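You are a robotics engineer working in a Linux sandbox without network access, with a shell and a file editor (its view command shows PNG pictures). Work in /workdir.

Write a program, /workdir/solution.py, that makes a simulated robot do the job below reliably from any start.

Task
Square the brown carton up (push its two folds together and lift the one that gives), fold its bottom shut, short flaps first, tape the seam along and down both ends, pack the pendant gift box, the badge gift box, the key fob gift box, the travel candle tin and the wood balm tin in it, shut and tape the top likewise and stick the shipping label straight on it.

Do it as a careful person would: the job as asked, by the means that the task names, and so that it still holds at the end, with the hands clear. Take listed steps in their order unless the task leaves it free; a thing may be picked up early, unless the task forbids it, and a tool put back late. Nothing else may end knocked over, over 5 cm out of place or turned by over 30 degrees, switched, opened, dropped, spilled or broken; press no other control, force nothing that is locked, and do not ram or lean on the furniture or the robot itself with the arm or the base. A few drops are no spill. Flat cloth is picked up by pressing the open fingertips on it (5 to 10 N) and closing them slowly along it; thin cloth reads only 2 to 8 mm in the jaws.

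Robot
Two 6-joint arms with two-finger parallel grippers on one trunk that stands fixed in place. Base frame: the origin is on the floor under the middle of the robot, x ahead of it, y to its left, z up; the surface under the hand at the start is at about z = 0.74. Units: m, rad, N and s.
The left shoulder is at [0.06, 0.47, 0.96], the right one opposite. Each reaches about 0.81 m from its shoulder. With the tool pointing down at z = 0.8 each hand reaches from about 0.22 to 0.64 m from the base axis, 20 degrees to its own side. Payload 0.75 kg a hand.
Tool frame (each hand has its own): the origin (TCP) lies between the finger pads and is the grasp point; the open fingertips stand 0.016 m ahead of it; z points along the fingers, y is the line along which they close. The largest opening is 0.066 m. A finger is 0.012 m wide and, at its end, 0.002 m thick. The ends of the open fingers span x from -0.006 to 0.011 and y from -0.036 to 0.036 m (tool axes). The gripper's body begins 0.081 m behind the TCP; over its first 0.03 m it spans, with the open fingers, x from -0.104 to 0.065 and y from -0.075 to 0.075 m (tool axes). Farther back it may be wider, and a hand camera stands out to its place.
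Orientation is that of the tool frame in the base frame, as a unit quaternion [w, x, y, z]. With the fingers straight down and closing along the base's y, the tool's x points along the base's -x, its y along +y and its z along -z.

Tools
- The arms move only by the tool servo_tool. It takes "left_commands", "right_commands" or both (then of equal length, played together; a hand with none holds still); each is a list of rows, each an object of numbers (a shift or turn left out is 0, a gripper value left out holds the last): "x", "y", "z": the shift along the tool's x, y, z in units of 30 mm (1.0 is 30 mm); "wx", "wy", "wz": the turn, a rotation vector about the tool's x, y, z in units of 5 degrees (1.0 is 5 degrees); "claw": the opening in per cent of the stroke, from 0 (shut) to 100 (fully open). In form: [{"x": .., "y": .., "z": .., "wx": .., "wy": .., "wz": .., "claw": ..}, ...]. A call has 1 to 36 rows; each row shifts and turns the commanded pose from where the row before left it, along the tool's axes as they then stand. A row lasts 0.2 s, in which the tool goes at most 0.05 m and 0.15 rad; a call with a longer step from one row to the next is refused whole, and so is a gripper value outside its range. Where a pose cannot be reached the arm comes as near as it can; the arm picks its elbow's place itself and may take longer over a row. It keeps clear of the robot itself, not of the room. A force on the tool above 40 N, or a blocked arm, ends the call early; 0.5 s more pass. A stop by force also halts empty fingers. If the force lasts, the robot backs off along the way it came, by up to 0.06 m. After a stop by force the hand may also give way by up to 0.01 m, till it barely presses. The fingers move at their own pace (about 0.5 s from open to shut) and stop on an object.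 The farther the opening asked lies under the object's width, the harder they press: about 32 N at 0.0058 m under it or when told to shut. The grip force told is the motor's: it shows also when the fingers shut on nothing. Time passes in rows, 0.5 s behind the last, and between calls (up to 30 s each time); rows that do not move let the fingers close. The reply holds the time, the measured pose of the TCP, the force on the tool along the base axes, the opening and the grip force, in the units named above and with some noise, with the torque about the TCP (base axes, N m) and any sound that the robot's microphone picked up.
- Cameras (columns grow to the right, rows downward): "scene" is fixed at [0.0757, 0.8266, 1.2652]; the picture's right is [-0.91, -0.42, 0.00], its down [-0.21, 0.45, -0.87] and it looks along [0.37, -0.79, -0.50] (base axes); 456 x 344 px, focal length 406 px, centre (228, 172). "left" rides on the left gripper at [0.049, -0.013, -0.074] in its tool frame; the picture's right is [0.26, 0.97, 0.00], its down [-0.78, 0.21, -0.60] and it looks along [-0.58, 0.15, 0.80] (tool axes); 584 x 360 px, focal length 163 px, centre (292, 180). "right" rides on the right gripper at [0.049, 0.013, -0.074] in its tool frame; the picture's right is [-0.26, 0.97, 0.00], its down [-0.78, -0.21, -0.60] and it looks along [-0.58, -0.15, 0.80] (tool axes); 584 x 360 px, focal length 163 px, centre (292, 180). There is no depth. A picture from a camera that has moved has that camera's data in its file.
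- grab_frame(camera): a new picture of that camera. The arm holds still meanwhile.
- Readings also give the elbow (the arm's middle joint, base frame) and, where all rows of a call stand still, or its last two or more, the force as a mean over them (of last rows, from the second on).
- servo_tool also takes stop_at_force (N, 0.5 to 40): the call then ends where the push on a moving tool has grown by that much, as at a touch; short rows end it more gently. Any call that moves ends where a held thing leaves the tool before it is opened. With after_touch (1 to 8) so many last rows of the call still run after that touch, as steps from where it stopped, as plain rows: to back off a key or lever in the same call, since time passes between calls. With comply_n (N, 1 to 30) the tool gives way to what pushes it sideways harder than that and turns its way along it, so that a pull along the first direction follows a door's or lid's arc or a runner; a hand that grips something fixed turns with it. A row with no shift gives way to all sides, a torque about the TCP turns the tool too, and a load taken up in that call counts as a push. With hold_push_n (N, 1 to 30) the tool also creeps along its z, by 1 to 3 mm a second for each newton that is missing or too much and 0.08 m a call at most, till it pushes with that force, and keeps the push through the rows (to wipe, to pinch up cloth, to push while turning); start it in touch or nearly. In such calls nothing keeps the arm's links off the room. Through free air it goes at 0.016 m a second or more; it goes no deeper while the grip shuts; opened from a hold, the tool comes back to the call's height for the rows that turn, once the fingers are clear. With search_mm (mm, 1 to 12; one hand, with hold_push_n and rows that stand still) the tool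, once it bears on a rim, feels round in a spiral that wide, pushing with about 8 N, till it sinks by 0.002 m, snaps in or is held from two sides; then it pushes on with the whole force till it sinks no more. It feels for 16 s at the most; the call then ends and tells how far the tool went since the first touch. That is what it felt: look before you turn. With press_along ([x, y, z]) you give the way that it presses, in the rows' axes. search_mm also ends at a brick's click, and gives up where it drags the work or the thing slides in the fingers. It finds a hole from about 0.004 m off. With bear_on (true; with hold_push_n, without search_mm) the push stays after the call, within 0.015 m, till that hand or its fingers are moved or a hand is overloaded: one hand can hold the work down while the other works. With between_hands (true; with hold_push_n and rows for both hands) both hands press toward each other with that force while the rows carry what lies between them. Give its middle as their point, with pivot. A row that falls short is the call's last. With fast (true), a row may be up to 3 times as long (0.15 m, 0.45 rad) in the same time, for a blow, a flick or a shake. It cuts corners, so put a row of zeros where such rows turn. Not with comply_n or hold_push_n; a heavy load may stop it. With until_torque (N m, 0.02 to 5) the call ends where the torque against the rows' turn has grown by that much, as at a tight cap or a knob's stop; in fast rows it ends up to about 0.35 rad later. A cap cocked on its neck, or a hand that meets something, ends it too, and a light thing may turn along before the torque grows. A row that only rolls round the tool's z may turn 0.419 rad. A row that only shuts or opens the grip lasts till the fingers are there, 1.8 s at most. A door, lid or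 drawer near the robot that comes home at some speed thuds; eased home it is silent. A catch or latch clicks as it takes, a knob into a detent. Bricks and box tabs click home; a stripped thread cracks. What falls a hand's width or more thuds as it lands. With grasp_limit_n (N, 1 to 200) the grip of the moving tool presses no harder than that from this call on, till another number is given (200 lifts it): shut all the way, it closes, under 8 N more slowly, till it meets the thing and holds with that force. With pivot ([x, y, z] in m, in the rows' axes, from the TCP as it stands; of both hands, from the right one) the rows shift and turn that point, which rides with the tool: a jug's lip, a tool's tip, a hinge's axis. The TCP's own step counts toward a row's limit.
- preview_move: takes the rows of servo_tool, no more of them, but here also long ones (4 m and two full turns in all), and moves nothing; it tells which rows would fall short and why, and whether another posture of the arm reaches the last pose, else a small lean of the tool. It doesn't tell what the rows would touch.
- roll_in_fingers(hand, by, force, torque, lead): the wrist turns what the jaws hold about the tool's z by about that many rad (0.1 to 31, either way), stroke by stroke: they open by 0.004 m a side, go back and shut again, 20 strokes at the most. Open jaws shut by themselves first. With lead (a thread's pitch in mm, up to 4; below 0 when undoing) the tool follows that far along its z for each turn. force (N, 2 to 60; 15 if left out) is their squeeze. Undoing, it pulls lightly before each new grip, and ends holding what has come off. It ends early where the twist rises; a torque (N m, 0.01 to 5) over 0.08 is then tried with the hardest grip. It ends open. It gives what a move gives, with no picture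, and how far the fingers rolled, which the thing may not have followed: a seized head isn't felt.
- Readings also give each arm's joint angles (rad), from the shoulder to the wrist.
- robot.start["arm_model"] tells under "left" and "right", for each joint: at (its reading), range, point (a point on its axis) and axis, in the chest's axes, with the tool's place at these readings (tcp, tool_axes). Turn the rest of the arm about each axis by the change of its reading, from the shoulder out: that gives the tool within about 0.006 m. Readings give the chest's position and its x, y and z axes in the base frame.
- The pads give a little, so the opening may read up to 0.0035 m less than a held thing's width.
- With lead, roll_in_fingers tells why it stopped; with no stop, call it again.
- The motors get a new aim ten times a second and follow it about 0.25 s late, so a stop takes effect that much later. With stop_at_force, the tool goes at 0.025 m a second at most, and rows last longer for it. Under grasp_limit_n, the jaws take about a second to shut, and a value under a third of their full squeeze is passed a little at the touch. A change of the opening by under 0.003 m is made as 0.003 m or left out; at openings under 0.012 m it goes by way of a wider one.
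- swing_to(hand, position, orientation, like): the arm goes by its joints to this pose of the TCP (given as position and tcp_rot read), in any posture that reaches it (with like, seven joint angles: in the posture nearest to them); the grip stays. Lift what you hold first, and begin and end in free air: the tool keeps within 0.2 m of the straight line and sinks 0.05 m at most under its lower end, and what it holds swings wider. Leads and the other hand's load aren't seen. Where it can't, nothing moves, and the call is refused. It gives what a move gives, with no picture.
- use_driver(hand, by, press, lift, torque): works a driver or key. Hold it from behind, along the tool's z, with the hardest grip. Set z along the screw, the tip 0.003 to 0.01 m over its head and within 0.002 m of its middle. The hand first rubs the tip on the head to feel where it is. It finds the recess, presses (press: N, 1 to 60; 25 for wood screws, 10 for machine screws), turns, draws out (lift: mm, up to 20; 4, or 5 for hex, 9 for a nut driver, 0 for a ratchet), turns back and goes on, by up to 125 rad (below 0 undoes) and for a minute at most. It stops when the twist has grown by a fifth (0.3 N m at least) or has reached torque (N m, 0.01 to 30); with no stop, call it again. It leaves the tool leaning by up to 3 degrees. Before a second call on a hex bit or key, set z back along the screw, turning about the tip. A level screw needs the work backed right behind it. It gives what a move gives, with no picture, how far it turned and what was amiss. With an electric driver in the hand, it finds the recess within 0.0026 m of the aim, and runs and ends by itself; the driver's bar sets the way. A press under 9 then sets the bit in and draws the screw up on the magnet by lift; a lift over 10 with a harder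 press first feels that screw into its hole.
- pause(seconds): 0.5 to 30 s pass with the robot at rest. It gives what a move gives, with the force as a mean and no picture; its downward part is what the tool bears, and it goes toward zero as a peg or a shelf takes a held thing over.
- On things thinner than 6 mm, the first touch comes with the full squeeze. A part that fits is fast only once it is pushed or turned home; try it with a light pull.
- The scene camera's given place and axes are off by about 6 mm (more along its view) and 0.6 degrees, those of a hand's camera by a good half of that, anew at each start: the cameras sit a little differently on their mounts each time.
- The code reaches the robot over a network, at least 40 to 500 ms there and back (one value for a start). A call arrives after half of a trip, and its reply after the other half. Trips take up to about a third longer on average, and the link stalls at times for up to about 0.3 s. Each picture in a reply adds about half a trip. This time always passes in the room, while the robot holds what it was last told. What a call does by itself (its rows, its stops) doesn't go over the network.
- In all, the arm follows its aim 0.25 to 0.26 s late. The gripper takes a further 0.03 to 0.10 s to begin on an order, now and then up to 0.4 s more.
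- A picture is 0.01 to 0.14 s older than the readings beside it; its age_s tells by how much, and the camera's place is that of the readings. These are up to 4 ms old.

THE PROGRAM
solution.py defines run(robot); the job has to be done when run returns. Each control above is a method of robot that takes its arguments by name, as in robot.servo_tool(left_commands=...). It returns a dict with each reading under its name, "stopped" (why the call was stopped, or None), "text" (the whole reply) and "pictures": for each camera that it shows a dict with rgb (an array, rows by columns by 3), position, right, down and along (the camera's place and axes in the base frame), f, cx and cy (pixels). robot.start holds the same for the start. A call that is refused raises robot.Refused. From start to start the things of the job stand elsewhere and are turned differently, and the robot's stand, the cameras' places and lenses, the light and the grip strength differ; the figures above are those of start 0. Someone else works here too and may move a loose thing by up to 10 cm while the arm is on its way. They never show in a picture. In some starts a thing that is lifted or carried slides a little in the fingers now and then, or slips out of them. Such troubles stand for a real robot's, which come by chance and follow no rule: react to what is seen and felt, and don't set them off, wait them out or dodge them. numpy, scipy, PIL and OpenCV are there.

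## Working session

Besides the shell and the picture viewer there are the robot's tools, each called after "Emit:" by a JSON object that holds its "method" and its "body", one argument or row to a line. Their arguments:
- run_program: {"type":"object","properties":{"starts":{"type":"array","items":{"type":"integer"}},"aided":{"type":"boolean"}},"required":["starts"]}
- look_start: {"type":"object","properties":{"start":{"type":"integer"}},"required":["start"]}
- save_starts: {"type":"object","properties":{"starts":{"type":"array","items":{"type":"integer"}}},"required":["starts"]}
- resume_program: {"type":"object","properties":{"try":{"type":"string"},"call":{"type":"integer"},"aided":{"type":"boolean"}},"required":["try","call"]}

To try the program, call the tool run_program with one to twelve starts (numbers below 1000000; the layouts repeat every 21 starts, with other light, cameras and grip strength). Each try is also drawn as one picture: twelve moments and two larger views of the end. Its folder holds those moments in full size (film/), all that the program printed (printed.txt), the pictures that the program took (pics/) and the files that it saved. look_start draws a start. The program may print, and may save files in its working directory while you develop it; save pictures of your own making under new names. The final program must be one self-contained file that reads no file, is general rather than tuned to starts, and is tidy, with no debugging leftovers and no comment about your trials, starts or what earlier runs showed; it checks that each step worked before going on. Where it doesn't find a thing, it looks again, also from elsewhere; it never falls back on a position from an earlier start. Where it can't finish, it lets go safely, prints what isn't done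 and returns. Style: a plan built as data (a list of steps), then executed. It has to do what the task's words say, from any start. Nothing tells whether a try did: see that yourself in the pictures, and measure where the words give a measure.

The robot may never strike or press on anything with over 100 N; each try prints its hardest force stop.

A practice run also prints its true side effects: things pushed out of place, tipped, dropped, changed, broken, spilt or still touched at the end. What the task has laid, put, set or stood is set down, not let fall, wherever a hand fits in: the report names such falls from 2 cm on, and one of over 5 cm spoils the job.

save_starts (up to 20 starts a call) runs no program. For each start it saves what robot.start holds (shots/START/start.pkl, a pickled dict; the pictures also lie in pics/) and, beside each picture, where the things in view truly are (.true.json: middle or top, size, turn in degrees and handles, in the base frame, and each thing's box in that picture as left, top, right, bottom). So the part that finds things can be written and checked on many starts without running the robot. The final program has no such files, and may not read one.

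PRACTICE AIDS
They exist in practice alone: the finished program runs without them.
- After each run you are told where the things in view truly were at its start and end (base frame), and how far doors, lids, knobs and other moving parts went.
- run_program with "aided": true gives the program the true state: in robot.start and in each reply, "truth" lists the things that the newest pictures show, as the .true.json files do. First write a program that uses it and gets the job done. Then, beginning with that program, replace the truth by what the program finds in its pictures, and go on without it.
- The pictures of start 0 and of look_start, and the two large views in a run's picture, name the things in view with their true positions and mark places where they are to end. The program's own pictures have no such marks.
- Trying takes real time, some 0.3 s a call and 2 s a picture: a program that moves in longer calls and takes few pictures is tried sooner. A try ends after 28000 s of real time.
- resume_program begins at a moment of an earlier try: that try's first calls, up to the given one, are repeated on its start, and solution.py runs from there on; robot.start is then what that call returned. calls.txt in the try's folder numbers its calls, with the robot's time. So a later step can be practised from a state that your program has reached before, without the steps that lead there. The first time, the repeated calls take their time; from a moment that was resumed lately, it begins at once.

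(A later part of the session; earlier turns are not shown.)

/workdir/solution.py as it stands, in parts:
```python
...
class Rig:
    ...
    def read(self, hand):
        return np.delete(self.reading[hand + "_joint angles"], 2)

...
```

```bash
cd /workdir && cmp solution.py w/final_130.py && echo same && wc -l solution.py && ls w/src w/src_130 && cat w/ends.py && ls -d */ | head -30
```

```text
same
1925 solution.py
w/src:
1_geometry.py
2_vision.py
3_things.py
4_calibration.py
5_motion.py
6_setup.py
7_carton.py
8_taping.py
8_tumbled.py
8a_packing.py
8b_label.py
9_plan.py

w/src_130:
1_geometry.py
2_vision.py
3_things.py
4_calibration.py
5_motion.py
6_setup.py
7_carton.py
8_taping.py
8a_packing.py
8b_label.py
9_plan.py
"""ends.py RUNPREFIX [starts]: per try: last label view, both end views of top tape, both of bottom tape, packed view"""
exec(open('/workdir/w/lib.py').read())
import json
dirs=sorted(glob.glob(f'/workdir/runs/{sys.argv[1]}_*'),key=lambda d:int(d.split('start')[-1]))
if len(sys.argv)>2: dirs=[d for d in dirs if d.split('start')[-1] in sys.argv[2:]]
ims=[];labs=[]
for d in dirs:
    P=[(int(os.path.basename(f).split('_')[0]),os.path.basename(f).split('_')[1][:-5],json.load(open(f)),f[:-5]+'.png') for f in glob.glob(d+'/pics/*.json')];P.sort(key=lambda p:p[:2])
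    R=[p for p in P if p[1]=='right'];L=[p for p in P if p[1]=='left']
    # the end views of is_taped: a left picture followed at once by a right one, left camera low and near the carton's left end
    E=[(a,b) for a,b in zip(P,P[1:]) if a[1]=='left' and b[1]=='right' and b[0]==a[0]+1 and a[2]['position'][0]<.3 and a[2]['position'][1]<.12 and abs(b[2]['position'][0]-.5)<.12 and b[2]['position'][1]<-.15]
    top=[e for e in E if e[0][2]['position'][2]<min(x[0][2]['position'][2] for x in E)+.03][-1];bot=[e for e in E if e[0][2]['position'][2]>max(x[0][2]['position'][2] for x in E)-.03][-1]
    pk=[p for p in R if bot[0][0]<p[0]<top[0][0] and norm(np.subtract(p[2]['position'],(.33,-.02,.94)))<.04 and -.6<p[2]['along'][2]<-.38][-1]
    for p,l in ((bot[0],'bottom'),(bot[1],''),(pk,'packed'),(top[0],'top'),(top[1],''),(R[-1],'label')):
        ims.append(cv2.imread(p[3])[:270,112:472]);labs.append(d.split('start')[-1]+' '+l)
mont(ims,'/workdir/w/a.png',6,.72,labs)
pics/
runs/
shots/
start0/
w/
```

```bash
cd /workdir && ls -d runs/130_* && python3 w/ends.py 130 $(ls -d runs/130_* | sed 's/.*start//' | sort -n | grep -v '^291$' | head -6) && cp w/a.png w/a1.png && python3 w/ends.py 130 $(ls -d runs/130_* | sed 's/.*start//' | sort -n | grep -v '^291$' | tail -5) && cp w/a.png w/a2.png
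```

```text
runs/130_start273
runs/130_start274
runs/130_start275
runs/130_start276
runs/130_start279
runs/130_start285
runs/130_start291
runs/130_start294
runs/130_start295
runs/130_start296
runs/130_start297
runs/130_start306
```

View /workdir/w/a1.png

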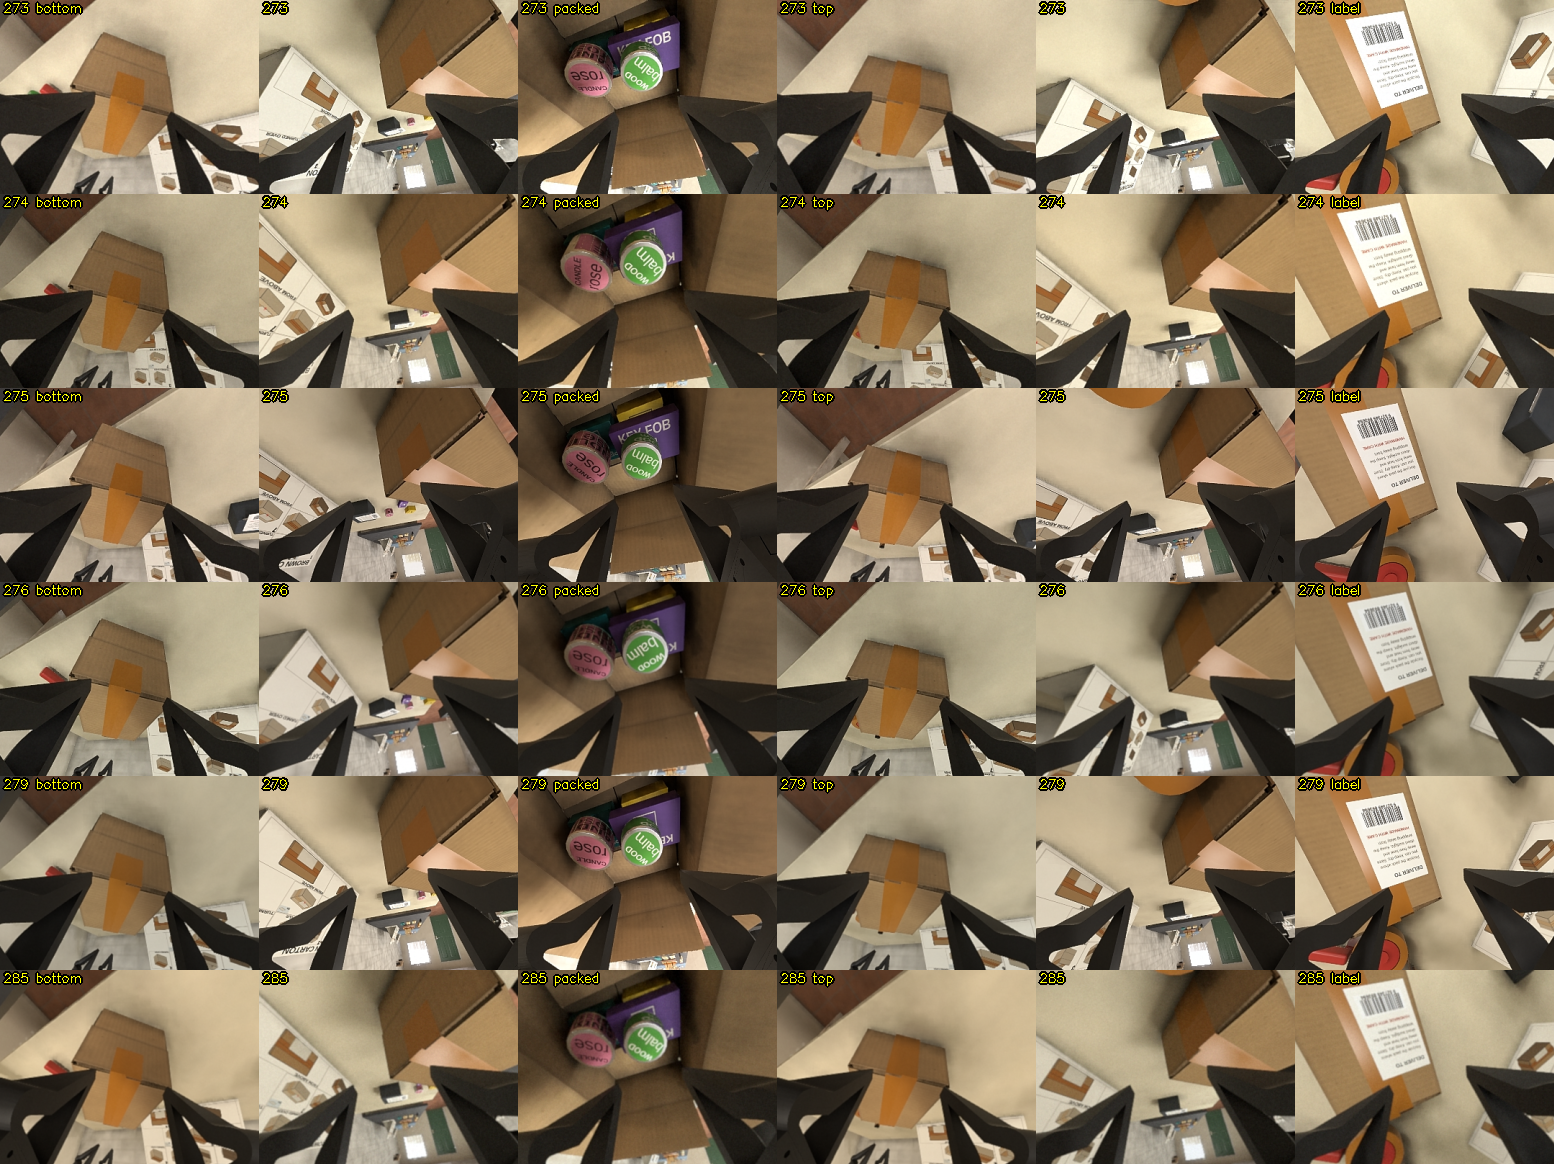

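View /workdir/w/a2.png

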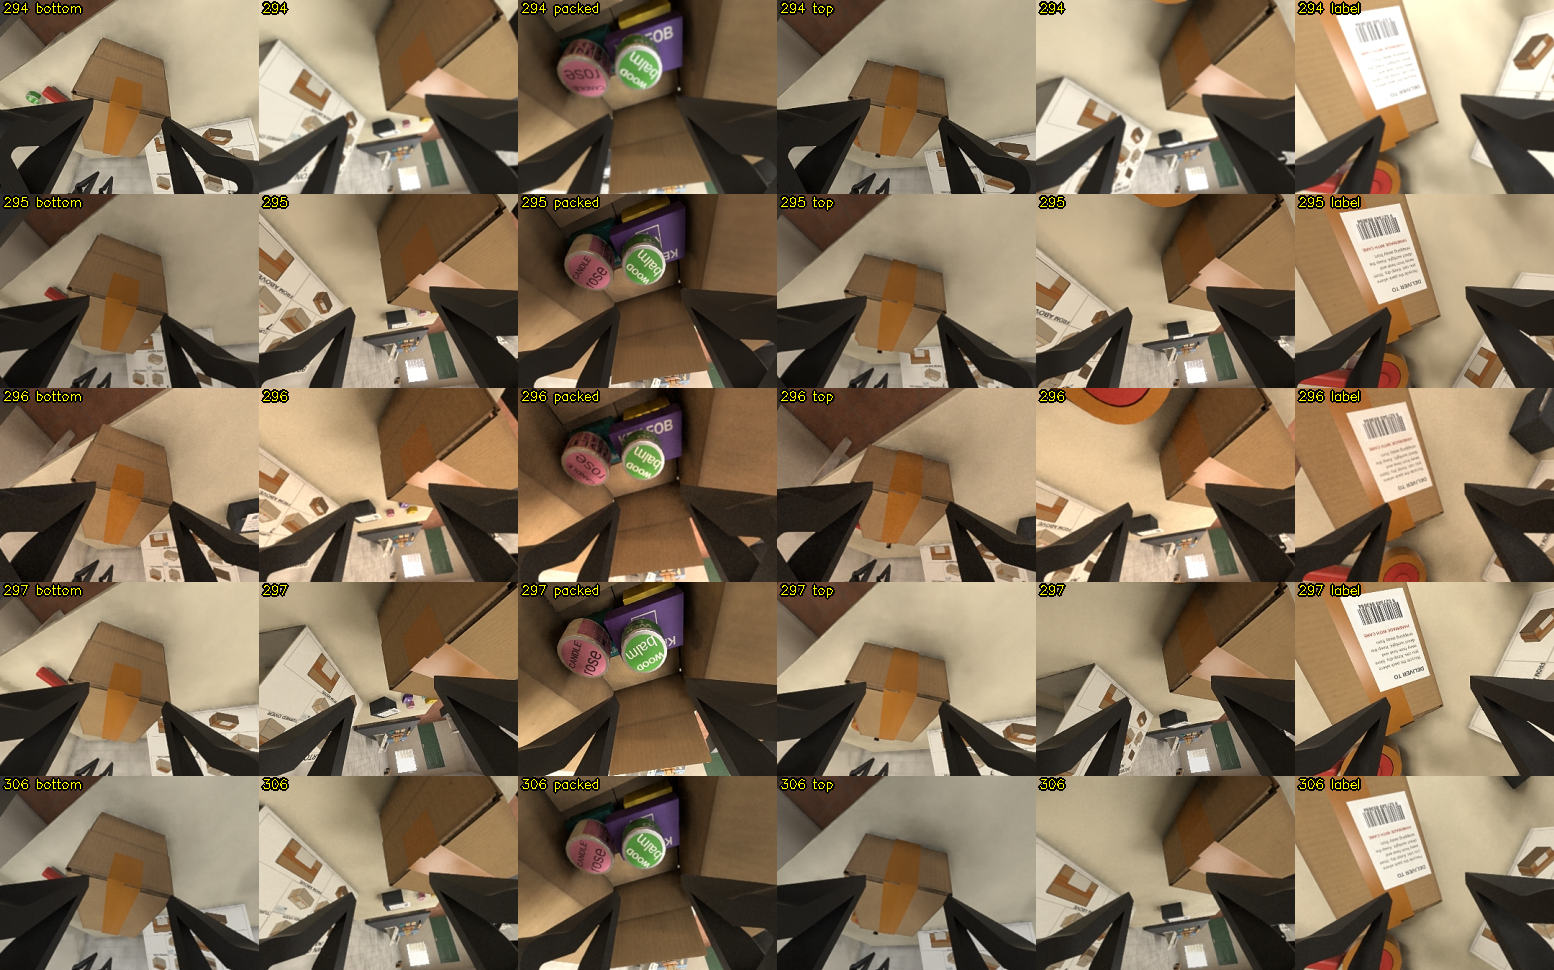

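```bash
cd /workdir && mkdir -p w/unfinished && cp w/src/8_tumbled.py w/src/8_taping.py w/unfinished/ && rm -rf w/src && cp -r w/src_130 w/src && cmp solution.py w/final_130.py && echo "solution.py is the version of run 130"
python3 -c "import ast;ast.parse(open('solution.py').read());print('parses')"
echo '--- imports'; grep -nE '^\s*(import|from) ' solution.py
echo '--- file access, truth, debugging'; grep -nE '\bopen\(|imread|imwrite|np\.(load|save)|pickle|truth|\.json|os\.|sys\.|breakpoint|TODO|XXX|time\.sleep' solution.py
echo '--- words about trials'; grep -niE '\btrial|start [0-9]|earlier run|practice|aided|debug' solution.py
echo '--- prints'; grep -n 'print(' solution.py
echo '--- long lines'; awk 'length>120' solution.py | wc -l
echo '--- plan'; cat w/src_130/9_plan.py
```

```text
solution.py is the version of run 130
parses
--- imports
6:from contextlib import suppress
7:from dataclasses import dataclass, field, replace
8:from functools import partial
9:from itertools import product
11:import cv2
12:import numpy as np
13:from numpy.linalg import inv, norm
14:from scipy.spatial.transform import Rotation
--- file access, truth, debugging
--- words about trials
--- prints
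1914:            print(f"Attempt {attempt + 1} to {name} ended early: {why}.")
1923:            print("Not done:", "; ".join(name for name, *_ in PLAN[number:]))
1925:    print("The carton is packed, taped and labelled.")
--- long lines
0
--- plan


# ---------------------------------------------------------------- the plan

BOTTOM_UP, TOP_UP = (level(0.41, -0.085, height, 47) for height in (STANDING, SEATED))
LABEL_PLACE = level(0.031, 0, TOP, 180)
PLAN = [
    ("look round and calibrate the arms", survey),
    ("square the carton up", square_up),
    ("stand it bottom up", roll, 0, 90, (-0.035, 0.032, 0.008), level(0.385, 0, STANDING), -Z),
    ("fold the bottom's short flaps", fold_short_flaps, BOTTOM_UP),
    ("fold the bottom's long flaps", fold_long_flaps, BOTTOM_UP),
    ("tape the bottom", tape, BOTTOM_UP),
    ("turn the carton straight", slew, level(0.41, 0, STANDING)),
    ("lay it on its side", roll, 90, 0, (-0.035, 0.028, 0), level(0.345, 0.02, ON_ITS_SIDE), X),
    ("stand it on its bottom", roll, 9, -81, (0.026, 0.034, 0), level(0.36, 0.045, SEATED), Z),
    ("open the top wide", spread_long_flaps),
    ("pack the pendant gift box", pack, PENDANT, level(0.037, 0, FLOOR)),
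    ("pack the badge gift box", pack, BADGE, level(-0.036, 0, FLOOR, 180)),
    ("pack the key fob gift box", pack, KEY_FOB, level(-0.03, 0, FLOOR + 2 * BADGE.height, 180)),
    ("pack the travel candle tin", pack, CANDLE, level(0.0425, 0.001, FLOOR + 2 * PENDANT.height)),
    ("pack the wood balm tin", pack, BALM, level(-0.02, 0.002, FLOOR + 2 * (BADGE.height + KEY_FOB.height), 90)),
    ("fold the top's short flaps", fold_short_flaps, TOP_UP),
    ("fold the top's long flaps", fold_long_flaps, TOP_UP),
    ("tape the top", tape, TOP_UP),
    ("lay the label on", lay_label, LABEL_PLACE),
    ("press the label down", press_label, LABEL_PLACE),
]


def withdraw(job, hand):
    """Open a hand where it is, lift it clear of the work and bring it to rest."""
    rig = job.rig
    rig.arms[hand].weight = 0
    rig.swing(hand, rig.joints(hand))
    rig.grip(hand, 100)
    with suppress(Trouble):
        rig.nudge(**{hand: along(rig.goal(hand).pose, -0.015 * Z)})
        while rig.goal(hand).pose[2, 3] < 1:
            rig.nudge(**{hand: 0.04 * Z})
    rig.swing(hand, vec(*REST))


def let_go(job):
    """Put back what the hands hold, and bring them clear; a hand that holds nothing goes first."""
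    for hand in sorted(HANDS, key=lambda hand: hand in job.put_back):
        for _ in range(2):
            with suppress(Trouble, job.rig.robot.Refused):
                if hand in job.put_back:
                    job.put_back[hand](job)
                    job.put_back.clear()
        with suppress(Trouble, job.rig.robot.Refused):
            withdraw(job, hand)
    job.put_back.clear()


def carry_out(job, name, action, *arguments):
    """Try a step up to five times; tells whether it worked."""
    for attempt in range(5):
        try:
            if attempt and job.carton is not None and job.carton.squared > 30:
                watch(job)
                track(job, squared=3, flaps=(8, 0))
            action(job, *arguments)
            return True
        except (Trouble, job.rig.robot.Refused) as why:
            print(f"Attempt {attempt + 1} to {name} ended early: {why}.")
            let_go(job)
    return False


def run(robot):
    job = Job(robot)
    for number, step in enumerate(PLAN):
        if not carry_out(job, *step):
            print("Not done:", "; ".join(name for name, *_ in PLAN[number:]))
            return
    print("The carton is packed, taped and labelled.")
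```

```bash
cd /workdir && for d in $(ls -d runs/130_* | sort -t t -k3 -n); do echo "== $d"; cat $d/printed.txt | cut -c1-200; done
```

```text
== runs/130_start273
The carton is packed, taped and labelled.
== runs/130_start274
The carton is packed, taped and labelled.
== runs/130_start275
Attempt 1 to pack the travel candle tin ended early: the travel candle tin has slipped from the hand.
The carton is packed, taped and labelled.
== runs/130_start276
Attempt 1 to pack the badge gift box ended early: the badge gift box has been moved.
The carton is packed, taped and labelled.
== runs/130_start279
The carton is packed, taped and labelled.
== runs/130_start285
The carton is packed, taped and labelled.
== runs/130_start291
Attempt 1 to tape the top ended early: stopped in row 11 (right hand): the held thing left the tool; the commanded pose is now the measured one.
Attempt 2 to tape the top ended early: the right arm cannot reach [ 0.56 -0.1   0.85].
Attempt 3 to tape the top ended early: the right arm cannot reach [ 0.56 -0.1   0.85].
Attempt 4 to tape the top ended early: the right arm cannot reach [ 0.56 -0.1   0.85].
Attempt 5 to tape the top ended early: the right arm cannot reach [ 0.56 -0.1   0.85].
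Not done: tape the top; lay the label on; press the label down
== runs/130_start294
The carton is packed, taped and labelled.
== runs/130_start295
The carton is packed, taped and labelled.
== runs/130_start296
The carton is packed, taped and labelled.
== runs/130_start297
Attempt 1 to tape the top ended early: the tape does not stick all the way.
The carton is packed, taped and labelled.
== runs/130_start306
The carton is packed, taped and labelled.
```

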